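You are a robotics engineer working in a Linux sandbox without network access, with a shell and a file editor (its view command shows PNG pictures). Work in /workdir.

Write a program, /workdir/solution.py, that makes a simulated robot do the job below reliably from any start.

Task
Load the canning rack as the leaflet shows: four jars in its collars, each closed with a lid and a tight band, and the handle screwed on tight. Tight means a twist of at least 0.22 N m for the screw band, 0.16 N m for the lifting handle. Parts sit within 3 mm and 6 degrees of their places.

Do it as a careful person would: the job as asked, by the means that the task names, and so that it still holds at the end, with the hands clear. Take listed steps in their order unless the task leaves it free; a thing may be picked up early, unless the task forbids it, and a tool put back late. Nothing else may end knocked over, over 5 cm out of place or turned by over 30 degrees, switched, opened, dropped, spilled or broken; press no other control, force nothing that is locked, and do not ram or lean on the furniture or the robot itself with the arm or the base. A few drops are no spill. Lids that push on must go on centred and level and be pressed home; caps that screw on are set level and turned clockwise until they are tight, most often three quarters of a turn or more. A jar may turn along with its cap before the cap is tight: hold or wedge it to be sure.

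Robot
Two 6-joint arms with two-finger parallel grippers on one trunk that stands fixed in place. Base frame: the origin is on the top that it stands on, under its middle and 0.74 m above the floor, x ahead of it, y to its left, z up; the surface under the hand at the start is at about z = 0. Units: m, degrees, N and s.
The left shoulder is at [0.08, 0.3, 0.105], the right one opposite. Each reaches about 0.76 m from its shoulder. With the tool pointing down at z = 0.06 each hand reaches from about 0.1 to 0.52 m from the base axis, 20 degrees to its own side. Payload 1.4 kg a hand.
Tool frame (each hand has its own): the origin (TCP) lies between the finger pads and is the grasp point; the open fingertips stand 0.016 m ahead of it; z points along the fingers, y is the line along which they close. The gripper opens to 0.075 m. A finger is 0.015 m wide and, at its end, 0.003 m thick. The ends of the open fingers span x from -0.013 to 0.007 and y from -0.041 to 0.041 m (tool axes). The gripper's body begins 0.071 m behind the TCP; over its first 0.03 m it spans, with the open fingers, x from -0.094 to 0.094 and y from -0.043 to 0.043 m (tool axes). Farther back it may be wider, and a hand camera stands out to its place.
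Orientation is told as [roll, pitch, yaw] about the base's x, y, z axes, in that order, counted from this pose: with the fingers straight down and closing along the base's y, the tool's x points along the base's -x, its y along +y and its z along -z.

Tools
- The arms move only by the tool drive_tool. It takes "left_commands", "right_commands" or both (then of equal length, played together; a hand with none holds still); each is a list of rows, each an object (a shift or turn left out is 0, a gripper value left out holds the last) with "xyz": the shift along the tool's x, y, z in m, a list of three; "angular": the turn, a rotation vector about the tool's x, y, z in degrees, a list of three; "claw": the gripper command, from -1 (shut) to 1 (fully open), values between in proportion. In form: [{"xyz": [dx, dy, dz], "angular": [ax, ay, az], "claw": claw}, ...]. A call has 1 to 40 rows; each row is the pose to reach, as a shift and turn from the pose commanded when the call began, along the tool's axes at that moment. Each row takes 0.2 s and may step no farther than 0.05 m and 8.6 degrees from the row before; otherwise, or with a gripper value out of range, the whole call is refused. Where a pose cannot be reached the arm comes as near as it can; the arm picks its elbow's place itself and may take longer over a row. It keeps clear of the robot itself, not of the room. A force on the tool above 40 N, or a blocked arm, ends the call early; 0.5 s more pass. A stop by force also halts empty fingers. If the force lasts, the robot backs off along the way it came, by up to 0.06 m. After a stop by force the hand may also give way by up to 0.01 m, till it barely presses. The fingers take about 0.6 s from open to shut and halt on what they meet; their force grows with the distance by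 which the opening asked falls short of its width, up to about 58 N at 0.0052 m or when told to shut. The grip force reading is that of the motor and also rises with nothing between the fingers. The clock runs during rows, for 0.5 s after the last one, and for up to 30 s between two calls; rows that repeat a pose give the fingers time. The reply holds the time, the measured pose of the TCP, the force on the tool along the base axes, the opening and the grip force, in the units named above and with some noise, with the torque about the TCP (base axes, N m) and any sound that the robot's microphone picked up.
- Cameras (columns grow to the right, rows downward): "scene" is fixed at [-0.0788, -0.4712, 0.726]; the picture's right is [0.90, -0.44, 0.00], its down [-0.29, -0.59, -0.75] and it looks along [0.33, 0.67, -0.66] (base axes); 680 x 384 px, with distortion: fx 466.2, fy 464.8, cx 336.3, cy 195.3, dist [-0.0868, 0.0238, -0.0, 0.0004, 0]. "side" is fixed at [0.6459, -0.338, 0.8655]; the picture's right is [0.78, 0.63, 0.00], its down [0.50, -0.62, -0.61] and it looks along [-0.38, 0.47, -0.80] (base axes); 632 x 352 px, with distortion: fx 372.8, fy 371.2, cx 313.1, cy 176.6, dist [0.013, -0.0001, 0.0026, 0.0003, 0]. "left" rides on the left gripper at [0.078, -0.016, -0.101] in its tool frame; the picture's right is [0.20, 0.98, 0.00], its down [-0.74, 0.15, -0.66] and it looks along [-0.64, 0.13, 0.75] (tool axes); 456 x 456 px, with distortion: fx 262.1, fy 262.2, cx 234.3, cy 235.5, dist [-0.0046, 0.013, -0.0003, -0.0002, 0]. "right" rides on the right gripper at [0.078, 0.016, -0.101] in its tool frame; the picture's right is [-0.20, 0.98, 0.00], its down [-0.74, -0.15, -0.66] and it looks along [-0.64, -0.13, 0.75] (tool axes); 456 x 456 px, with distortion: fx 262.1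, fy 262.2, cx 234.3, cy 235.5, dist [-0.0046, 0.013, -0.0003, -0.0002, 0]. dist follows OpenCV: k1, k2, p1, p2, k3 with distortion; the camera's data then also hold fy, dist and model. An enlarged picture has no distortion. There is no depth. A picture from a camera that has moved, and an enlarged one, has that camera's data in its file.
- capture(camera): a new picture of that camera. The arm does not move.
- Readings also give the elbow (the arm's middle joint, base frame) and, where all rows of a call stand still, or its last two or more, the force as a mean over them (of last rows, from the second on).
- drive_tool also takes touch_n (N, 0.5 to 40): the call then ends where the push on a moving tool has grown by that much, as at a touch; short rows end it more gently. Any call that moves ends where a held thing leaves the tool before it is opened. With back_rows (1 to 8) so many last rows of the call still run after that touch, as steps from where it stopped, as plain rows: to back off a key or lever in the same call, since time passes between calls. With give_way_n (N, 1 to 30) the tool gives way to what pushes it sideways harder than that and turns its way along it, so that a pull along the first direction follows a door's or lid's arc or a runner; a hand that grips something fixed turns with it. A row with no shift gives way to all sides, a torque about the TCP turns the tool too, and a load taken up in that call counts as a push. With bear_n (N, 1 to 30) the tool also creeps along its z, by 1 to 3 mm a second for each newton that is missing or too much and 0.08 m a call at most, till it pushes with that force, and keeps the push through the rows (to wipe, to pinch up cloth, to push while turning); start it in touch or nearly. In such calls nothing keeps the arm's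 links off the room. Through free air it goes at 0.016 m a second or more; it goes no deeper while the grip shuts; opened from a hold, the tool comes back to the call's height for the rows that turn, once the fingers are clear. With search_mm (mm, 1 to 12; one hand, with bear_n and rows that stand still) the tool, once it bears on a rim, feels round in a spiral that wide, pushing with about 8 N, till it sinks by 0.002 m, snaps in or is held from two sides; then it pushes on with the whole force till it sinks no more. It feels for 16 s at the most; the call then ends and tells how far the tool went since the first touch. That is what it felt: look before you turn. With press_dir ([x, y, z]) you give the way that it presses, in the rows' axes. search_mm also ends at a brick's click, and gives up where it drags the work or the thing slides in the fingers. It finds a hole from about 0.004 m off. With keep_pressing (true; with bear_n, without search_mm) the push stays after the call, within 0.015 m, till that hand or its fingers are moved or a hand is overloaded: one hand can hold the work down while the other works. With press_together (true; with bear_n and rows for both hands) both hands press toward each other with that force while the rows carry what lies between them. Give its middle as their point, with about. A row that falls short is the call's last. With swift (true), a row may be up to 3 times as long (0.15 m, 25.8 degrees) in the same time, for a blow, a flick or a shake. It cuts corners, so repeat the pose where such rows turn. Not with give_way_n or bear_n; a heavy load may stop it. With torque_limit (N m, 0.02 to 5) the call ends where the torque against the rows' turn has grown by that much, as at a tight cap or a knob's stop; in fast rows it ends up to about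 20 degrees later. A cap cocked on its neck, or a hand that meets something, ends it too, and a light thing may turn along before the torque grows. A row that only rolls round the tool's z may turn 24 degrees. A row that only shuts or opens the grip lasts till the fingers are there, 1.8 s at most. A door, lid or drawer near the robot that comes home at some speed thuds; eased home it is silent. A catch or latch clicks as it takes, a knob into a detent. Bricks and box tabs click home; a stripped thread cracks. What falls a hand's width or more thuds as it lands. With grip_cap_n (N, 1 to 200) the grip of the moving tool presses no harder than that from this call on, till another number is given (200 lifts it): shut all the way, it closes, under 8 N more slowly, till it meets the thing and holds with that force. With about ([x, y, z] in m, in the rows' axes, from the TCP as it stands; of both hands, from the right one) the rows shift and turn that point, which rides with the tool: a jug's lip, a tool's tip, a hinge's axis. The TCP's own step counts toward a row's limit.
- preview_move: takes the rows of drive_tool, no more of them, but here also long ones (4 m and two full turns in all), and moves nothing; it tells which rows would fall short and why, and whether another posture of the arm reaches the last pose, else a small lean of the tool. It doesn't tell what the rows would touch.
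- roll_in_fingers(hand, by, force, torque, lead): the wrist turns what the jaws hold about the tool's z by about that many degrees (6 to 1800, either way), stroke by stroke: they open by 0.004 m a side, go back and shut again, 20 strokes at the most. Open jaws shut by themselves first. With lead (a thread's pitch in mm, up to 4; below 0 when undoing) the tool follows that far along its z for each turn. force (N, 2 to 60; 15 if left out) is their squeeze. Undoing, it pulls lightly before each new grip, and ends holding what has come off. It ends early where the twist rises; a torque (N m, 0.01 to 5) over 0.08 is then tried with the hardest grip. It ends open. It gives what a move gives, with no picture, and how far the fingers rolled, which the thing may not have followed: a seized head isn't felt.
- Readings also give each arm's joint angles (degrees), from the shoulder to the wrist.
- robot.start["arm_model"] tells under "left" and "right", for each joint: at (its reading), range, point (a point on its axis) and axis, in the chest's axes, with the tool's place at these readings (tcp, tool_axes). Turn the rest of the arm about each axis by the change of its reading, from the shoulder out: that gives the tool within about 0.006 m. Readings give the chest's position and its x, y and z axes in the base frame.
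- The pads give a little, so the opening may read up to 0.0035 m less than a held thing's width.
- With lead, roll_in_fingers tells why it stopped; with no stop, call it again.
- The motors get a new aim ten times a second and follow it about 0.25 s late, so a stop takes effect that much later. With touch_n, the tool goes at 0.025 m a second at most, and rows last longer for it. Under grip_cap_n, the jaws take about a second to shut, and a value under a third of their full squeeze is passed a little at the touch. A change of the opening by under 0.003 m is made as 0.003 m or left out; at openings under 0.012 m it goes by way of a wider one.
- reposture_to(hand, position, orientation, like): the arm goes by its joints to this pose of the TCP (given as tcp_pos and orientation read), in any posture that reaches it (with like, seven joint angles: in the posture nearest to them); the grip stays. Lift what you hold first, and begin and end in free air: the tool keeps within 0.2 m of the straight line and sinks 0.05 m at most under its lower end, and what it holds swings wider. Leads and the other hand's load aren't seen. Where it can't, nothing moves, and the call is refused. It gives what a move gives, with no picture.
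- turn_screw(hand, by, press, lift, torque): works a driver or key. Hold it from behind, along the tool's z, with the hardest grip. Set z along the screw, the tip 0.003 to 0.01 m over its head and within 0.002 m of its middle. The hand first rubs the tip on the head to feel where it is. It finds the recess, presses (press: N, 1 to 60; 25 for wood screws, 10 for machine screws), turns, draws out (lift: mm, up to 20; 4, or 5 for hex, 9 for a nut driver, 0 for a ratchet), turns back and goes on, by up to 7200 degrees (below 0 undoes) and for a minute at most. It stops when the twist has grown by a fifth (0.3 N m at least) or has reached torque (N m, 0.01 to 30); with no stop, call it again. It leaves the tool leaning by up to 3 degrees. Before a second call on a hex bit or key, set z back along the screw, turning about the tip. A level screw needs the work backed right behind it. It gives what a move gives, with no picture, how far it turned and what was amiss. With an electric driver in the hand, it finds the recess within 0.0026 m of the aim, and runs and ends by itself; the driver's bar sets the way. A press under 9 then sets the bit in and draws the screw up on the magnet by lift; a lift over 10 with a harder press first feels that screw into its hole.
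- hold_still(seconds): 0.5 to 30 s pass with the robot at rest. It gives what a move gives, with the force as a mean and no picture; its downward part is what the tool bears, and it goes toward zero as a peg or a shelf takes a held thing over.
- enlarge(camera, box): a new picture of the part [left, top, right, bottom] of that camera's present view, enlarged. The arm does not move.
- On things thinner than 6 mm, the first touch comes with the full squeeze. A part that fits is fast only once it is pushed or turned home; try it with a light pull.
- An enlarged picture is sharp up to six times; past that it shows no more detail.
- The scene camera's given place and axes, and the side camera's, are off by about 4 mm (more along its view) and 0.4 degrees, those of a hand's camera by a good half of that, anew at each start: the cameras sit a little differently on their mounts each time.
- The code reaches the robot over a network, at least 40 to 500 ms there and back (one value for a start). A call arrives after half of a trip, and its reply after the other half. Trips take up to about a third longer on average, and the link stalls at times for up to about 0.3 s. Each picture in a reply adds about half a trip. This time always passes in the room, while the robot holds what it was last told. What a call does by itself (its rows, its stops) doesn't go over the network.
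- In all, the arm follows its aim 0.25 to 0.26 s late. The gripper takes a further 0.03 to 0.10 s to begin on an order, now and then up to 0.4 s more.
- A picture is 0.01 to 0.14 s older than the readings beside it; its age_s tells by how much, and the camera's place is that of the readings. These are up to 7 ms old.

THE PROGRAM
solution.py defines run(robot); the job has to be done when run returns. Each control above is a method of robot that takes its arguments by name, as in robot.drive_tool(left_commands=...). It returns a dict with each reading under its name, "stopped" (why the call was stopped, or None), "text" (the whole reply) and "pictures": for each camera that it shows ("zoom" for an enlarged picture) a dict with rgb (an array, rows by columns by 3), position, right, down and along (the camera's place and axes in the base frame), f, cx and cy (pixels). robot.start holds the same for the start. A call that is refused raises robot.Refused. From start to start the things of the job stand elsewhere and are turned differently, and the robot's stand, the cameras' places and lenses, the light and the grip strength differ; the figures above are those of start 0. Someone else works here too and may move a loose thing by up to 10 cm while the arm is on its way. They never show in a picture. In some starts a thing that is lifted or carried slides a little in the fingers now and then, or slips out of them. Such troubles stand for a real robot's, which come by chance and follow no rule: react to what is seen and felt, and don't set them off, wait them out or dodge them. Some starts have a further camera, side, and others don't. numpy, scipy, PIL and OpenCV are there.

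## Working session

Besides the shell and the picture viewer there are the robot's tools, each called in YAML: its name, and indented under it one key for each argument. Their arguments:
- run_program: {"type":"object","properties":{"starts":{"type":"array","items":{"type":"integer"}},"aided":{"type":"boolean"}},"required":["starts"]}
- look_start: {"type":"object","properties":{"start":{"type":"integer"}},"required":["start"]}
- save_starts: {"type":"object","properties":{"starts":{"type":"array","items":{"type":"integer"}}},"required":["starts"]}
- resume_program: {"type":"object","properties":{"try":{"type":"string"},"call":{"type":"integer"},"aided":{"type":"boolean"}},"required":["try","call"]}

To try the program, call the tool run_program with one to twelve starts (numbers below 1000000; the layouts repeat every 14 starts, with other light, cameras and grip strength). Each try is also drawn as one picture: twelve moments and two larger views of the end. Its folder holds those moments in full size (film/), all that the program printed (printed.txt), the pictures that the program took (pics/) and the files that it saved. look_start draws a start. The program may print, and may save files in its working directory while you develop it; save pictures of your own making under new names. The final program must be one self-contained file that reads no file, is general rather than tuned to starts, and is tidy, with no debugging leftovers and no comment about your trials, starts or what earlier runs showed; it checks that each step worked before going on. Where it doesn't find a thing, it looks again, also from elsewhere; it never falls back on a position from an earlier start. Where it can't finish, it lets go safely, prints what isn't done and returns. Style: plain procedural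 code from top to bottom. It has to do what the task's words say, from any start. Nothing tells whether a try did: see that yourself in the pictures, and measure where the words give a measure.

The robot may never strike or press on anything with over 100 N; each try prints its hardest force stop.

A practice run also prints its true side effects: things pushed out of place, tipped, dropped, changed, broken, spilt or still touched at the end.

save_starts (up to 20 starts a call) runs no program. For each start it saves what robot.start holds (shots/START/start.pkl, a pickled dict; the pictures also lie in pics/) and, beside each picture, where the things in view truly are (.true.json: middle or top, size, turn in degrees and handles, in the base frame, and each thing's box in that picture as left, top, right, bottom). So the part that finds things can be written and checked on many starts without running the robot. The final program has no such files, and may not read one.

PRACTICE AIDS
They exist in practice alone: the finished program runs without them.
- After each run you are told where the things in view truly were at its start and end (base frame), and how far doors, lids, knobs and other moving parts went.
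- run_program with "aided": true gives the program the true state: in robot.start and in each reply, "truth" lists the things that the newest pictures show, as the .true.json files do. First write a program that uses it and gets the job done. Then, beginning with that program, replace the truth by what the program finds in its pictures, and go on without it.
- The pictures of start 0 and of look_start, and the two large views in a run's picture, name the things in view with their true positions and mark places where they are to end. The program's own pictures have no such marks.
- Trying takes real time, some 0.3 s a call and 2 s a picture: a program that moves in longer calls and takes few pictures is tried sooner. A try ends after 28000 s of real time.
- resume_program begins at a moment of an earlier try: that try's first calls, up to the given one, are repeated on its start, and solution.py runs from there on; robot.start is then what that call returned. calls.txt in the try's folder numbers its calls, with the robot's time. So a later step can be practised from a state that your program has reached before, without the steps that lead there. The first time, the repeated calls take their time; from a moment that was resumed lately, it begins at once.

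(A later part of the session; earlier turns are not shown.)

```bash
cd /workdir && grep -vE "^\[.*\] +(held|  part|fit \[)|CKPT|lower to" runs/040_start14/log.txt | cut -c1-190 | sed -n '1,75p'
```

```text
[  69  115.6]   calibrated True [296.8 196.7   0. ] -0.09073601590781336
[  69  115.6]   frame [-3.2 -3.3  0. ] 0.0
[  76  158.9] errand jar [ 70.4 458.6   0. ] l [ 70.4 458.6  45. ] q [ 91. -12. 133.  57.   0. -12.] lean 0 slot 0 cpu 6.1
[  81  173.4]   fit jar@[ 69.8 459.2   0. ] sc 0.67 err [0.9 1.5 0. ] tilt 0 yaw -176.0 moved [-0.2  1.   0. ]
[  85  182.6] pick_up True l [ 69.8 461.2 133. ] q [ 91. -14. 114.  78.   0. -12.] lean 0 F [-0.8, -0.3, -2.9] M [0.05, -0.01, -0.02] w 0.0551 g 21.7
[  87  187.8]   track_rack [295.3 196.5   0. ] [-1.5 -0.2]
[  88  187.8]   fit collar@[341.8 241.8   0. ] sc 0.55 moved [ 0.5 -0.4  0. ]
[  90  191.1]     fit jar@[341.  241.8  86.1] sc 0.48 err [ 0.3  1.1 -1.9] tilt 0 yaw 70.0 moved [-1.7  0.6  2.3]
[  90  191.1]     fit jar@[340.9 241.8  86.3] sc 0.48 err [ 0.2  1.1 -1.7] tilt 0 yaw 70.0 moved [0.2 0.2 0.5]
[  90  191.1]     fit jar@[341.  241.8  86.3] sc 0.48 err [ 0.3  1.1 -1.7] tilt 0 yaw 70.0 moved [ 0.3  0.2 -1.5]
[  97  202.6]   left -1.1 l [341.5 243.1  49.4] q [-11.  14. 106.  59.   1.   0.] lean 0 F [2.2, -1.4, -0.8] M [0.06, 0.01, 0.04] w 0.0551 g 21.9
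[ 100  206.0]     fit jar@[341.3 243.    4. ] sc 0.56 err [-0.5  0.3  0. ] tilt 0 yaw 70.0 moved [0.5 0.3 0. ]
[ 100  206.0]   sits True
[ 100  206.0] put_in_slot True
[ 100  206.0] errand jar [301.6  12.9   0. ] l [301.6  12.9  45. ] q [-50.  33.  79.  66.   1.  -1.] lean 0 slot 2 cpu 4.5
[ 105  218.2]   fit jar@[300.3  12.4   0. ] sc 0.63 err [0.4 0.7 0. ] tilt 0 yaw -83.0 moved [-0.2 -0.6  0. ]
[ 109  225.3]   settle left 1.3
[ 111  230.0] pick_up True l [291.3  22.3 131.9] q [-50.  29.  65.  84.   1.  -1.] lean 0 F [2.3, -3.0, -0.8] M [-0.05, 0.05, 0.03] w 0.0547 g 21.4
[ 113  232.7]   track_rack [295.5 196.3   0. ] [-1.3 -0.4]
[ 114  232.7]   fit collar@[250.9 151.8   0. ] sc 0.60 moved [1.2 1.3 0. ]
[ 116  235.9]     fit jar@[252.1 148.7  87.7] sc 0.34 err [ 1.2 -0.1 -3.3] tilt 1 yaw -72.0 moved [-0.1  0.8  0.9]
[ 116  235.9]     fit jar@[251.4 149.   89.2] sc 0.40 err [ 0.4  0.2 -1.8] tilt 1 yaw -72.0 moved [ 0.7 -0.1 -1.6]
[ 116  235.9]     fit jar@[251.4 149.   89.2] sc 0.40 err [ 0.4  0.2 -1.8] tilt 1 yaw -72.0 moved [ 0.7 -0.1 -1.6]
[ 123  247.9]   left -1.1 l [249.5 151.8  49.5] q [-38.   4. 117.  57.   1.  -0.] lean 0 F [-0.1, -0.3, -0.5] M [-0.04, 0.02, 0.01] w 0.0547 g 21.3
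[ 126  251.5]     fit jar@[249.9 152.3   4. ] sc 0.52 err [-0.9  0.6  0. ] tilt 0 yaw -72.0 moved [0.  0.4 0. ]
[ 126  251.5]   sits True
[ 126  251.5] put_in_slot True
[ 126  251.5] errand jar [361.7 541.4   0. ] l [361.7 541.4  45. ] q [ 45.  32.  81.  65.   0. -58.] lean 0 slot 3 cpu 2.7
[ 131  265.4]   fit jar@[363.3 540.    0. ] sc 0.62 err [ 0.4 -0.7  0. ] tilt 0 yaw 24.0 moved [0.1 0.9 0. ]
[ 135  271.1]   settle left 1.7
[ 138  278.5] pick_up True l [359.9 537.5 133.3] q [ 45.  30.  63.  84.   1. -58.] lean 0 F [4.3, 3.8, -0.4] M [-0.05, -0.07, 0.02] w 0.0547 g 22.3
[ 140  285.4]   track_rack [296.3 195.8   0. ] [-0.6 -0.9]
[ 141  285.4]   fit collar@[341.7 150.8   0. ] sc 0.61 moved [-1.6 -0.4  0. ]
[ 143  288.8]     fit jar@[344.2 150.1  83.7] sc 0.34 err [ 1.5  0.3 -2.3] tilt 1 yaw -107.0 moved [-1.4  1.4  2.1]
[ 143  288.8]     fit jar@[343.6 150.1  84.6] sc 0.39 err [ 1.   0.3 -1.4] tilt 1 yaw -107.0 moved [-0.1  0.5  0.9]
[ 143  288.8]     fit jar@[343.6 150.2  84.7] sc 0.40 err [ 0.9  0.3 -1.3] tilt 1 yaw -107.0 moved [ 1.6 -0.4 -2.9]
[ 150  300.8]   left -1.5 l [340.2 150.2  50.4] q [-28.  20.  97.  61.   1.  -0.] lean 0 F [3.4, -1.4, 1.3] M [-0.01, -0.01, 0.02] w 0.0547 g 22.7
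[ 153  305.2]     fit jar@[341.  150.7   4. ] sc 0.52 err [-0.9 -0.   0. ] tilt 0 yaw -107.0 moved [ 0.3 -0.1  0. ]
[ 153  305.2]   sits True
[ 153  305.2] put_in_slot True
[ 153  305.2] errand jar [374.  -98.7   0. ] l [373.2 -99.   44.9] q [-60.  50.  52.  73.  -8. 103.] lean 10 slot 1 cpu 1.5
[ 158  316.9]   fit jar@[382.1 -95.2   0. ] sc 0.53 err [2.3 1.1 0. ] tilt 0 yaw -93.0 moved [2.1 0.7 0. ]
[ 162  322.6]   settle left 2.0
[ 168  334.1] pick_up True l [341.1 -57.5 133.8] q [-61.  37.  55.  85.  -8. 103.] lean 10 F [-1.0, -0.1, -2.8] M [0.0, -0.02, 0.0] w 0.0554 g 22.2
[ 170  342.5]   track_rack [295.9 196.5   0. ] [-0.9 -0.2]
[ 171  342.5]   fit collar@[251.8 241.9   0. ] sc 0.48 moved [ 1.7 -0.4  0. ]
[ 173  345.7]     fit jar@[249.6 250.8  86.8] sc 0.41 err [ 0.6 -0.9 -1.2] tilt 1 yaw 166.0 moved [-0.2 -1.   1.1]
[ 173  345.7]     fit jar@[249.6 250.8  86.8] sc 0.42 err [ 0.6 -0.9 -1.2] tilt 1 yaw 166.0 moved [-0.4  1.  -3. ]
[ 173  345.7]     fit jar@[249.7 250.7  87.1] sc 0.42 err [ 0.7 -1.  -0.9] tilt 1 yaw 166.0 moved [-0.5  2.9 -2.6]
[ 180  357.4]   left -0.7 l [251.9 239.   50.9] q [  5. -17. 138.  58.  11. -90.] lean 10 F [0.7, 1.5, 3.5] M [-0.01, 0.09, 0.0] w 0.0554 g 22.5
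[ 183  362.1]     fit jar@[250.5 237.2   4. ] sc 0.38 err [-0.3 -4.5  0. ] tilt 0 yaw 165.0 moved [-1.3 -0.8  0. ]
[ 183  362.1]   sits True
[ 183  362.1] put_in_slot True
[ 183  362.1] errand lid [ 269.  -185.2   24. ] r [ 265.8 -187.    35.9] q [ 26. -13. 136.  36.  -6.   3.] lean 20 slot 2 cpu 5.7
[ 189  380.6]   fit lid@[ 270.3 -184.6   24.1] sc 0.72 err [-6.5 -0.3  0.1] tilt 0 yaw -90.0 moved [-0.3  1.5  0.1]
[ 197  394.6] pick_up True r [ 254.8 -191.9  119.6] q [ 26. -19. 121.  57.  -6.   3.] lean 20 F [0.6, 1.3, 0.9] M [0.01, 0.02, -0.01] w 0.0457 g 15.4
[ 199  398.4]   track_rack [295.7 196.1   0. ] [-1.1 -0.6]
[ 200  398.4]   fit jar@[249.3 150.9   4. ] sc 0.39 err [-1.5 -0.8  0. ] tilt 0 yaw -72.0 moved [ 0.1 -0.1  0. ]
[ 202  401.8]     fit lid@[249.1 151.6  97.9] sc 0.37 ax [-0.032, -0.083, 0.996] err [ 3.2  8.8 -6.1] tilt 1 yaw -52.0 moved [ 0.3  1.2 -0.9]
[ 202  401.8]     fit lid@[248.6 148.3 100.6] sc 0.41 ax [-0.02, -0.055, 0.998] err [ 2.7  5.5 -3.4] tilt 1 yaw -52.0 moved [ 0.6 -0.2 -0.2]
[ 202  401.8]     fit lid@[245.3 144.4 104.4] sc 0.42 err [-0.5  1.7  0.4] tilt 1 yaw -52.0 moved [-0.4  1.4 -0.3]
[ 211  415.2]   left 5.4 r [247.3 146.3  83.6] q [65. 39. 59. 60. -5.  4.] lean 20 F [-0.8, -1.9, -1.4] M [0.0, 0.04, 0.02] w 0.0457 g 15.8
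[ 214  418.4]     fit lid@[249.6 152.3  67.1] sc 0.66 err [-1.3  0.6  1.1] tilt 0 yaw -54.0 moved [-0.7 -0.6  1.1]
[ 214  418.4]   sits True
[ 214  418.4] put_in_slot True
[ 214  418.4] errand lid [218.7 524.1  24. ] l [218.7 524.1  36.5] q [ 56.  13. 109.  56.   0.   1.] lean 0 slot 1 cpu 3.5
[ 220  434.7]   fit lid@[217.4 526.   23.6] sc 0.78 err [-0.5  0.3 -0.4] tilt 0 yaw -92.0 moved [ 0.1  0.3 -0.4]
[ 224  440.5]   settle left 1.9
[ 229  449.7] pick_up True l [217.1 524.8 118.3] q [56. 10. 94. 74.  0.  1.] lean 0 F [-0.6, -0.5, -1.3] M [0.03, 0.0, 0.01] w 0.0454 g 13.3
[ 231  453.9]   track_rack [296.7 195.4   0. ] [-0.2 -1.3]
[ 232  453.9]   fit jar@[251.4 241.2   4. ] sc 0.56 err [ 0.6 -0.5  0. ] tilt 0 yaw 165.0 moved [ 0.  -0.6  0. ]
[ 234  457.2]     fit lid@[248.7 243.4 105.8] sc 0.47 err [-0.2  0.7  0.8] tilt 1 yaw -163.0 moved [-0.   0.3  0.5]
[ 234  457.2]     fit lid@[250.9 243.7 102.5] sc 0.47 ax [-0.061, 0.017, 0.998] err [ 2.   1.  -2.5] tilt 1 yaw -163.0 moved [ 0.2  1.1 -0.8]
[ 234  457.2]     fit lid@[248.  243.4 106.7] sc 0.47 err [-0.8  0.7  1.7] tilt 1 yaw -163.0 moved [-0.7  0.2  1.4]
[ 238  464.2]   left 5.6 l [251.5 241.5  82.7] q [-16.  -7. 120.  65.   1.  -0.] lean 0 F [-1.5, -1.5, 1.4] M [0.06, 0.03, -0.03] w 0.0454 g 13.1
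```

```bash
cd /workdir && grep -vE "^\[.*\] +(held|  part|fit \[)|CKPT|lower to" runs/040_start14/log.txt | cut -c1-180 | sed -n '76,135p'
```

```text
[ 241  467.4]     fit lid@[251.8 244.2  65.9] sc 0.75 err [-0.1  0.5 -0.1] tilt 0 yaw -165.0 moved [ 0.3 -0.  -0.1]
[ 241  467.4]   sits False
[ 241  467.4] put_in_slot False
[ 241  467.4] errand lid [251.8 244.2  65.9] l [251.8 244.2  78.4] q [-15.  -6. 121.  64.   1.   0.] lean 0 slot 1 cpu 3.8
[ 245  476.4]   fit lid@[252.  244.9  66.2] sc 0.76 err [0.1 1.1 0.2] tilt 0 yaw -165.0 moved [0.2 0.6 0.3]
[ 250  485.4] pick_up True l [251.1 242.9 117.9] q [-15.  -8. 113.  73.   1.   0.] lean 1 F [1.0, -0.7, -2.9] M [-0.03, -0.02, 0.04] w 0.0468 g 10.1
[ 252  487.2]   track_rack [293.8 190.1   0. ] [-1.  -2.6]
[ 253  487.2]   fit jar@[246.5 235.3   4. ] sc 0.11 err [ -2.4  37.6 -40. ] tilt 5 yaw 165.0 moved [0.1 1.1 0. ]
[ 253  487.2]   find_rack_again
[ 255  490.4]     track_rack [295.3 191.4   0. ] [ 0.4 -1.3]
[ 255  490.4]   rack [295.3 191.4   0. ]
[ 257  500.1]   track_rack [295.3 191.4   0. ] [ 0.4 -1.3]
[ 258  500.1]   fit jar@[248.5 237.8   4. ] sc 0.15 err [-16.4  62.1 -63. ] tilt 8 yaw -169.0 moved [0.9 2.6 0. ]
[ 258  500.1]   find_rack_again
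[ 272  547.1]     track_rack [292.7 187.9   0. ] [-2.1 -4.8]
[ 272  547.1]   rack [292.7 187.9   0. ]
[ 274  555.5]   track_rack [292.7 187.9   0. ] [-2.1 -4.8]
[ 275  555.5]   fit jar@[244.1 231.1   4. ] sc 0.08 err [-50.8 -24.6 -49. ] tilt 8 yaw 127.0 moved [0.7 1.3 0. ]
[ 275  555.5]   find_rack_again
[ 281  574.8]     track_rack [292.9 189.3   0. ] [-1.9 -3.4]
[ 281  574.8]   rack [292.9 189.3   0. ]
[ 283  583.9]   track_rack [290.1 187.6   0. ] [-4.8 -5.1]
[ 284  583.9]   fit jar@[243.2 225.9   4. ] sc 0.07 err [-50.6  29.2 -47. ] tilt 7 yaw -138.0 moved [ 3.4 -2.6  0. ]
[ 284  583.9]   find_rack_again
[ 286  588.6]     track_rack [294.1 191.6   0. ] [-0.8 -1.1]
[ 286  588.6]   rack [294.1 191.6   0. ]
[ 288  597.2]   track_rack [294.1 191.6   0. ] [-1.8 -1.1]
[ 289  597.2]   fit jar@[246.7 236.6   4. ] sc 0.15 err [-45.1   4.9 -49. ] tilt 8 yaw 97.0 moved [-0.1  0.7  0. ]
[ 289  597.2]   find_rack_again
[ 303  647.6]     track_rack [294.2 189.6   0. ] [-1.7 -3.1]
[ 303  647.6]   rack [294.2 189.6   0. ]
[ 303  647.6]   set_aside
[ 306  660.2]          STOP {} stopped in row 7 (left hand): the force on the tool passed its limit at 56 N (the readings are from after the stop); the commanded pose is now the me
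[ 306  660.2]     left inf l [175.9  36.   65.7] q [-67.  15. 101.  64.   1.  -1.] lean 2 F [-1.0, 2.2, 5.3] M [-0.07, 0.11, 0.03] w 0.0468 g 10.4
[ 309  664.2] put_in_slot False
[ 309  664.2] errand lid [215.6 442.3  24. ] l [215.6 442.3  36.5] q [ 44.  -0. 125.  54.   0.   1.] lean 0 slot 1 cpu 3.8
[ 314  678.4]   fit lid@[215.3 441.2  24.2] sc 0.80 err [ 0.5 -0.5  0.2] tilt 0 yaw -92.0 moved [-0.3  0.   0.2]
[ 320  689.1] pick_up True l [217.8 439.3 116.4] q [ 43.  -4. 109.  73.   0.  -0.] lean 0 F [-1.0, 0.4, -1.4] M [0.0, -0.03, -0.01] w 0.0461 g 7.3
[ 322  692.1]   track_rack [295.5 193.4   0. ] [-0.4  0.7]
[ 323  692.1]   fit jar@[250.5 237.7   4. ] sc 0.10 err [-91.3  -3.    0. ] tilt 0 yaw 71.0 moved [ 1.4 -1.   0. ]
[ 323  692.1]   find_rack_again
[ 337  738.0]     track_rack [293.1 187.6   0. ] [-2.8 -5.1]
[ 337  738.0]   rack [293.1 187.6   0. ]
[ 339  746.5]   track_rack [293.1 187.6   0. ] [-2.8 -5.1]
[ 340  746.5]   fit jar@[246.9 232.    4. ] sc 0.06 err [-4.  87.3  0. ] tilt 0 yaw -69.0 moved [2.5 1.8 0. ]
[ 340  746.5]   find_rack_again
[ 342  751.7]     track_rack [290.8 194.1   0. ] [-5.   1.4]
[ 342  751.7]   rack [290.8 194.1   0. ]
[ 344  758.0]   track_rack [290.8 194.1   0. ] [-5.   1.4]
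[ 345  758.0]   fit jar@[244.4 235.2   4. ] sc 0.13 err [-6.5 90.5  0. ] tilt 0 yaw -69.0 moved [ 0.2 -3.9  0. ]
[ 345  758.0]   find_rack_again
[ 347  761.2]     track_rack [293.2 188.3   0. ] [-2.7 -4.4]
[ 347  761.2]   rack [293.2 188.3   0. ]
[ 349  768.7]   track_rack [293.2 188.3   0. ] [-2.7 -4.4]
[ 350  768.7]   fit jar@[241.7 228.9   4. ] sc 0.07 err [-9.1 84.2  0. ] tilt 0 yaw -69.0 moved [-2.4 -1.7  0. ]
[ 350  768.7]   find_rack_again
[ 364  809.1]     track_rack [291.5 189.2   0. ] [-4.4 -3.5]
[ 364  809.1]   rack [291.5 189.2   0. ]
[ 366  817.6]   track_rack [291.7 189.4   0. ] [-4.2 -3.3]
[ 367  817.6]   fit jar@[243.8 231.3   4. ] sc 0.08 err [-7.  86.6  0. ] tilt 0 yaw -69.0 moved [2.2 0.8 0. ]
```

```bash
cd /workdir; wc -l src/*.py; cat mk.sh; cat ed.py; cat src/p0_head.py src/p1_kin.py
```

```text
    76 src/p0_head.py
   108 src/p1_kin.py
   441 src/p2_vision.py
   149 src/p3_motion.py
   274 src/p4_map.py
    77 src/p5_calib.py
   138 src/p6_survey.py
   381 src/p7_carry.py
   339 src/p8_screw.py
    70 src/p9_run.py
  2053 total
#!/bin/sh
# usage: mk.sh exp.py  -> dev build ; mk.sh -> final build
cd /workdir
if [ -n "$1" ]; then cat src/p*.py dev.py "$@" > solution.py; else cat src/p*.py > solution.py; fi
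python3 -m py_compile solution.py
def sub(f,a,b):
    f='/workdir/'+f; s=open(f).read(); assert s.count(a)==1,(f,s.count(a),a); open(f,'w').write(s.replace(a,b))
def between(f,a,b,new):
    f='/workdir/'+f; s=open(f).read(); i=s.index(a); j=s.index(b,i) if b else len(s); open(f,'w').write(s[:i]+new+s[j:])
"""Loads the canning rack as its leaflet shows: jars, lids, screw bands, then the lifting handle.

Units are metres and radians unless a name says otherwise. A pose is a pair (position, axes), the
axes being the columns of a rotation matrix. "Read" poses are those that the motors report; all
others are true poses, got from the read ones through a calibration on the rack's hole pattern.
"""
from itertools import combinations, product

import cv2
import numpy as np
from scipy import ndimage
from scipy.optimize import least_squares, linear_sum_assignment
from scipy.spatial import cKDTree
from scipy.spatial.transform import Rotation

# The robot.
HANDS = ("left", "right")
SIDE = {"left": 1, "right": -1}
BASE_X, BASE_Y = 0.06, 0.3
SHOULDER_OUT, SHOULDER_UP = 0.02, 0.105
UPPER_ARM, FOREARM, WRIST_LINK = 0.264, 0.25224, 0.0741
ELBOW_KINK = np.arctan2(0.06, 0.245)
WRIST_TO_TCP = np.array([0.044, 0.0, 0.1662])
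JOINT_LOW = np.radians([-140, -42, 2, -88, -88, -118])  # a shoulder folded farther back falls over in its play
JOINT_HIGH = np.radians([140, 118, 175, 88, 88, 118])
JOINT_STIFFNESS = np.array([160, 200, 160, 14, 12, 8.0])
SAG = np.radians([0, 1.3, 0.3, 0, 0, 0])  # how far each joint gives unread, per metre of reach
TOOL_DOWN = np.diag([-1.0, 1.0, -1.0])
CAMERA_PLACE = np.array([0.0782, -0.0162, -0.1006])
CAMERA_RIGHT = np.array([0.203, 0.9792, 0.0])
CAMERA_ALONG = np.array([-0.6425, 0.1331, 0.7546])
OPENING = 0.075
FEET = np.array([[BASE_X, side * BASE_Y + y, 0, 0.06] for side in (-1, 1) for y in (-0.07, 0, 0.07)])  # balls
UP = np.array([0.0, 0.0, 1.0])
FINGER_CORNERS = np.array([[x, y, z] for x, thick, z in (
    (0.007, 0.003, 0.016), (-0.008, 0.003, 0.016), (0.007, 0.031, -0.06), (-0.096, 0.031, -0.058)) for y in (0, thick)])

# The rack and its parts.
HOLE_PITCH, HOLE_ROWS = 0.01262, 12
PLATE_TOP, PLATE_HALF = 0.005, 0.085
COLLAR_OFFSET, COLLAR_INNER, COLLAR_OUTER, COLLAR_TOP = 0.0458, 0.0285, 0.031, 0.0245
BOSS_RADIUS, STUD_TOP = 0.01, 0.023
PEDESTAL_TOP = 0.024
RADIUS = {"collar": 0.033, "jar": 0.028, "lid": 0.0235, "band": 0.027, "fallen jar": 0.04}
HEIGHT = {"collar": 0.025, "jar": 0.064, "lid": 0.004, "band": 0.014, "fallen jar": 0.028}  # over the foot's middle
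LENGTH = {"handle": 0.11, "fallen jar": 0.064}  # of the things that lie
SEAT = {"collar": 0.0, "jar": 0.004, "lid": 0.066, "band": 0.057, "handle": 0.012}  # height of the foot when in place
THREAD_TRAVEL = 0.005
LEAST_SCORE = {"jar": 0.3, "lid": 0.45, "band": 0.4, "handle": 0.33, "fallen jar": 0.35}

# How each part is held: how high up on it, how far ahead of the TCP, the opening beforehand, force, width.
GRIPS = {"jar": {"height": 0.04, "ahead": 0.005, "opening": 0.075, "force": 25, "width": 0.0555},
         "lid": {"height": 0.002, "ahead": 0.0105, "opening": 0.066, "force": 12, "width": 0.0455},
         "band": {"height": 0.007, "ahead": 0.0095, "opening": 0.072, "force": 25, "width": 0.053},
         "handle": {"height": 0.037, "ahead": 0.006, "opening": 0.03, "force": 30, "width": 0.009},
         "knob": {"height": 0.097, "ahead": 0.001, "opening": 0.056, "force": 30, "width": 0.029}}
GRIPS["fallen jar"] = GRIPS["jar"]
HANDLE_LENGTH, KNOB_MIDDLE, KNOB_RADIUS = LENGTH["handle"], 0.013, 0.015

# Each part is round about an axis. Its rims: height, radius, and the range of the cosine to the line of
# sight within which the rim shows. Its flanks: height and radius at both ends.
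RIMS = {"jar": [(0.059, 0.0203, -0.3, 1), (0.064, 0.02, -1, 0), (0.064, 0.0235, -0.3, 1), (0.001, 0.0275, -1, -0.3),
                (0.005, 0.0255, -1, -0.2), (0.0575, 0.0203, -1, -0.3)],
        "fallen jar": [(0.001, 0.0275, -1, 0.3), (0.005, 0.0255, -1, 0), (0.064, 0.0235, -1, 0.3), (0.0575, 0.0215, -1, 0)],
        "lid": [(0.0033, 0.0235, -1, 1), (0.0043, 0.0097, -1, 1)],
        "band": [(0.014, 0.0188, -1, 1), (0.014, 0.0259, -1, 1), (0.0, 0.027, -1, -0.3)],
        "collar": [(COLLAR_TOP, COLLAR_INNER, -1, 1), (COLLAR_TOP, COLLAR_OUTER, -1, 1)],
        "handle": [(0.0, 0.009, -1, 0), (0.014, 0.009, -1, 0), (0.11, 0.008, -1, 0)],
        "knob": [(0.0905, 0.0147, -1, 0), (0.103, 0.0147, 0, 1), (0.11, 0.0093, -1, 1)],
        "socket": [(0.0, 0.009, -1, 0), (0.014, 0.009, -1, 0.6), (0.014, 0.005, -1, 0)]}
FLANKS = {"jar": [(0.006, 0.028, 0.046, 0.028), (0.008, 0.0255, 0.045, 0.0255), (0.049, 0.025, 0.054, 0.0215)],
          "socket": [(0.001, 0.009, 0.013, 0.009), (0.018, 0.005, 0.05, 0.005)],
          "handle": [(0.001, 0.009, 0.013, 0.009), (0.018, 0.005, 0.08, 0.005), (0.085, 0.009, 0.0905, 0.0147),
                     (0.0915, 0.0147, 0.1025, 0.0147), (0.1035, 0.0147, 0.109, 0.009)]}
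FLANKS["fallen jar"] = FLANKS["jar"]


# ---------------------------------------------------------------- geometry and kinematics

def turn(vector):
    """The rotation matrix of a rotation vector."""
    return cv2.Rodrigues(np.array(vector, float))[0]


def turn_between(a, b):
    """The rotation vector, in base axes, that takes the axes a to the axes b."""
    return Rotation.from_matrix(b @ a.T).as_rotvec()


def unit(v):
    return v / np.linalg.norm(v, axis=-1, keepdims=True)


def wrap(angle):
    return (angle + np.pi) % (2 * np.pi) - np.pi


def at_height(point, z):
    return np.array([point[0], point[1], z])


def tool_axes(yaw, lean=0.0):
    """Fingers down and closing level; the camera looks toward yaw, and lean tips the fingers that way."""
    return turn(UP * yaw) @ turn([0, -lean, 0]) @ TOOL_DOWN


def arm_base(hand):
    return np.array([BASE_X, SIDE[hand] * BASE_Y, 0.0])


def bearing(hand, point):
    """Direction and level distance of a point from the arm's base."""
    d = point[:2] - arm_base(hand)[:2]
    return np.arctan2(d[1], d[0]), np.hypot(*d)


def forward(hand, q):
    """The TCP's pose at the joint angles q (base, shoulder, elbow, wrist pitch, wrist yaw, roll)."""
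    slopes = np.array([q[1], q[1] + q[2] - ELBOW_KINK, q[1] + q[2] + q[3]])
    lengths = np.array([UPPER_ARM, FOREARM, WRIST_LINK])
    swing = turn(UP * q[0])
    wrist = swing @ [SHOULDER_OUT + lengths @ np.sin(slopes), 0, SHOULDER_UP + lengths @ np.cos(slopes)]
    axes = swing @ turn([0, slopes[2], 0]) @ turn([q[4], 0, 0]) @ turn(UP * q[5])
    return arm_base(hand) + wrist + axes @ WRIST_TO_TCP, axes


def inverse(hand, pose):
    """Joint angles for a pose, elbow up; the elbow's is below its range where the pose is too far."""
    wrist = pose[0] - pose[1] @ WRIST_TO_TCP - arm_base(hand)
    swing = np.arctan2(wrist[1], wrist[0])
    m = turn(-UP * swing) @ pose[1]
    slope = np.arctan2(m[0, 2], m[2, 2]) % (2 * np.pi)
    out = np.hypot(wrist[0], wrist[1]) - SHOULDER_OUT - WRIST_LINK * np.sin(slope)
    up = wrist[2] - SHOULDER_UP - WRIST_LINK * np.cos(slope)
    cosine = (out ** 2 + up ** 2 - UPPER_ARM ** 2 - FOREARM ** 2) / (2 * UPPER_ARM * FOREARM)
    bend = np.arccos(np.clip(cosine, -1, 1))
    shoulder = np.arctan2(out, up) - np.arctan2(FOREARM * np.sin(bend), UPPER_ARM + FOREARM * np.cos(bend))
    elbow = bend + ELBOW_KINK if cosine < 1 else 1 - cosine
    return np.array([swing, shoulder, elbow, slope - shoulder - elbow,
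                     -np.arcsin(m[1, 2]), np.arctan2(m[1, 0], m[1, 1])])


def true_pose(hand, errors, read):
    """Where the TCP truly is at a read pose. errors: six joint offsets, the base's tilt and shift."""
    position, axes = forward(hand, inverse(hand, read) + errors[:6] + SAG * bearing(hand, read[0])[1])
    tilt = turn([errors[6], errors[7], 0])
    return arm_base(hand) + errors[8:11] + tilt @ (position - arm_base(hand)), tilt @ axes


def joints_for(arm, pose):
    """The joint readings at which the TCP is truly at this pose."""
    hand, errors = arm["hand"], arm["errors"]
    tilt = turn([errors[6], errors[7], 0]).T
    level = arm_base(hand) + tilt @ (pose[0] - arm_base(hand) - errors[8:11]), tilt @ pose[1]
    q = inverse(hand, level) - errors[:6]
    return q - SAG * bearing(hand, forward(hand, q)[0])[1]


def joint_room(q):
    """How far the tightest joint is from its end; a nearly stretched elbow counts as near its end."""
    return min(np.min(q - JOINT_LOW), np.min(JOINT_HIGH - q), (q[2] - ELBOW_KINK - np.radians(12)) / 2)


def camera_mount(hand, errors):
    """The hand camera's pose in the tool frame. errors[11:] are its shift and turn on the mount."""
    mirror = np.array([1, SIDE[hand], 1])
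    along = unit(CAMERA_ALONG * mirror)
    down = unit(np.cross(along, CAMERA_RIGHT * mirror * SIDE[hand]))
    axes = np.stack([np.cross(down, along), down, along], 1)
    return CAMERA_PLACE * mirror + errors[11:14], turn(errors[14:17]) @ axes


def compose(a, b):
    return a[0] + a[1] @ b[0], a[1] @ b[1]


def invert(a):
    return -a[1].T @ a[0], a[1].T


def read_pose(reply, hand):
    angles = Rotation.from_euler("xyz", reply[hand + "_orientation"], degrees=True)
    return np.array(reply[hand + "_tcp_pos"], float), angles.as_matrix() @ TOOL_DOWN
```

```bash
cd /workdir; cat src/p3_motion.py
```

```text
# ---------------------------------------------------------------- moving and looking

def make_arms(robot):
    """Each arm's state; the latest reply is shared between them."""
    reply = dict(robot.start)
    views = {hand: make_view(robot.start["pictures"][hand], None) for hand in HANDS}
    return {hand: {"robot": robot, "hand": hand, "errors": np.zeros(17), "reply": reply, "lens": view["lens"],
                   "pixels": np.array(view["rgb"].shape[1::-1]), "held": None} for hand, view in views.items()}


def reading(arm, name):
    return arm["reply"][arm["hand"] + "_" + name]


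def tcp_pose(arm):
    return true_pose(arm["hand"], arm["errors"], read_pose(arm["reply"], arm["hand"]))


def joints_now(arm):
    return inverse(arm["hand"], read_pose(arm["reply"], arm["hand"]))


def reaches(arm, pose, room=0.02):
    return joint_room(joints_for(arm, pose)) > room


def within_reach(arm, pose):
    """The pose, shifted toward the middle of the arm's range by as much as it needs."""
    direction, distance = bearing(arm["hand"], pose[0])
    step = 0.005 * np.sign(0.28 - distance) * np.array([np.cos(direction), np.sin(direction), 0])
    shifted = [(pose[0] + count * step, pose[1]) for count in range(int(abs(0.28 - distance) / 0.005) + 1)]
    return next((each for each in shifted if reaches(arm, each, 0.05)), shifted[-1])


def drive(arm, rows, **options):
    arm["reply"].update(arm["robot"].drive_tool(**{arm["hand"] + "_commands": rows}, **options))
    return arm["reply"]["stopped"]


def row_to(start, pose):
    """The drive_tool row that leads from one pose to another."""
    return {"xyz": ((pose[0] - start[0]) @ start[1]).tolist(),
            "angular": np.degrees(turn_between(start[1], pose[1]) @ start[1]).tolist()}


def joint_path(corners, step=np.radians(2)):
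    path = [corners[0]]
    for a, b in zip(corners, corners[1:]):
        path.extend(np.linspace(a, b, int(np.abs(b - a).max() / step) + 2)[1:])


def follow(arm, corners, stride=0.04, claw=None, **options):
    """Move through these joint angles, easing in and out. Returns why it stopped, or None."""
    path = joint_path([joints_now(arm)] + list(corners))
    poses = [forward(arm["hand"], q) for q in path]
    steps = [max(np.linalg.norm(b[0] - a[0]) / stride, np.linalg.norm(turn_between(a[1], b[1])) / np.radians(7.8))
             for a, b in zip(poses, poses[1:])]
    progress = np.r_[0, np.cumsum(steps)]
    ease = min(0.5, progress[-1] / 3)
    marks = np.r_[np.linspace(ease, progress[-1] - ease, int(progress[-1] - 2 * ease) + 2), progress[-1]]
    poses = [forward(arm["hand"], [np.interp(mark, progress, angle) for angle in path.T]) for mark in marks]
    start = forward(arm["hand"], path[0])
    while poses:
        batch, poses = poses[:40], poses[40:]
        rows = [row_to(start, pose) for pose in batch]
        stopped = drive(arm, rows if claw is None else [{**row, "claw": claw} for row in rows], **options)
        if stopped:
            return stopped
        start = batch[-1]
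    return None


def slide(arm, pose, stride=0.02, **options):
    """Move in a straight line to a pose near by. Returns why it stopped, or None."""
    start = tcp_pose(arm)
    spin = turn_between(start[1], pose[1])
    parts = np.linspace(0, 1, int(np.linalg.norm(pose[0] - start[0]) / 0.02) + 2)[1:]
    corners = [joints_for(arm, (start[0] + part * (pose[0] - start[0]), turn(part * spin) @ start[1])) for part in parts]
    return follow(arm, corners, stride, **options)


def settle(arm, pose, within=0.0007, tries=4):
    """Work the joints' friction out until the TCP rests at the pose or is stopped; returns the distance left."""
    aim, stopped = forward(arm["hand"], joints_for(arm, pose)), None
    for attempt in range(tries + 1):
        now = read_pose(arm["reply"], arm["hand"])
        gap, twist = np.linalg.norm(aim[0] - now[0]), np.linalg.norm(turn_between(now[1], aim[1]))
        if stopped or attempt == tries or (gap < within and twist < np.radians(0.6)):
            return gap
        if gap > 0.01 or twist > np.radians(4):
            stopped = slide(arm, pose)
        else:
            part = 1 if gap > 0.0025 else 0.7
            stopped = drive(arm, [{name: [part * each for each in values] for name, values in row_to(now, aim).items()}] * 2)


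def creep(arm, pose, way, beyond, close=0.005):
    """Move gently in the direction way to a pose and that far beyond, or to a touch. Returns the distance left.

    The joints' friction can feel like a touch, so an early one is tried again, and more firmly unless it is close.
    """
    left, force = np.inf, 6
    for _ in range(4):
        stopped = slide(arm, (pose[0] + beyond * way, pose[1]), touch_n=force)
        before, left = left, (pose[0] - tcp_pose(arm)[0]) @ way
        if not stopped or left < 0.002 or (left < close and before - left < 0.0007):
            break
        force += 5 * bool(left >= close)
    return left


def claw_for(opening):
    return float(np.clip(2 * opening / OPENING - 1, -1, 1))


def set_fingers(arm, opening, **options):
    drive(arm, [{"claw": claw_for(opening)}] * 2, **options)


def camera_pose(arm):
    return compose(tcp_pose(arm), camera_mount(arm["hand"], arm["errors"]))


def look(arm, box=None):
    """A new view from the hand's camera, of the whole picture or of an enlarged box."""
    robot, hand = arm["robot"], arm["hand"]
    if box is None:
        picture = robot.capture(camera=hand)["pictures"][hand]
    else:
        picture = robot.enlarge(camera=hand, box=[int(value) for value in box])["pictures"]["zoom"]
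    return {**make_view(picture, camera_pose(arm)), "hand": hand, "read": read_pose(arm["reply"], hand),
            "opening": reading(arm, "gripper_width"), "held": arm["held"]}


def look_at(arm, point, half):
    """An enlarged view of what lies within half of a point."""
    whole = {"lens": arm["lens"], "dist": np.zeros(5), "pose": camera_pose(arm)}
    size = np.clip(arm["lens"][0, 0] * half / (np.asarray(point) - whole["pose"][0]).dot(whole["pose"][1][:, 2]), 40, 220)
    middle = np.clip(project(whole, point), size, arm["pixels"] - size)
    return look(arm, np.r_[middle - size, middle + size])


def looking_pose(arm, point, height, lean, twist=0.0, off=np.radians(20)):
    """The pose at this height from which the camera has the point that far off the fingers' direction."""
    axes = tool_axes(bearing(arm["hand"], point)[0], lean) @ turn(UP * twist)
    sight, camera = axes @ [-np.sin(off), 0, np.cos(off)], axes @ (CAMERA_PLACE * [1, 0, 1])
    return point - camera + sight * (height + camera[2] - point[2]) / sight[2], axes
```

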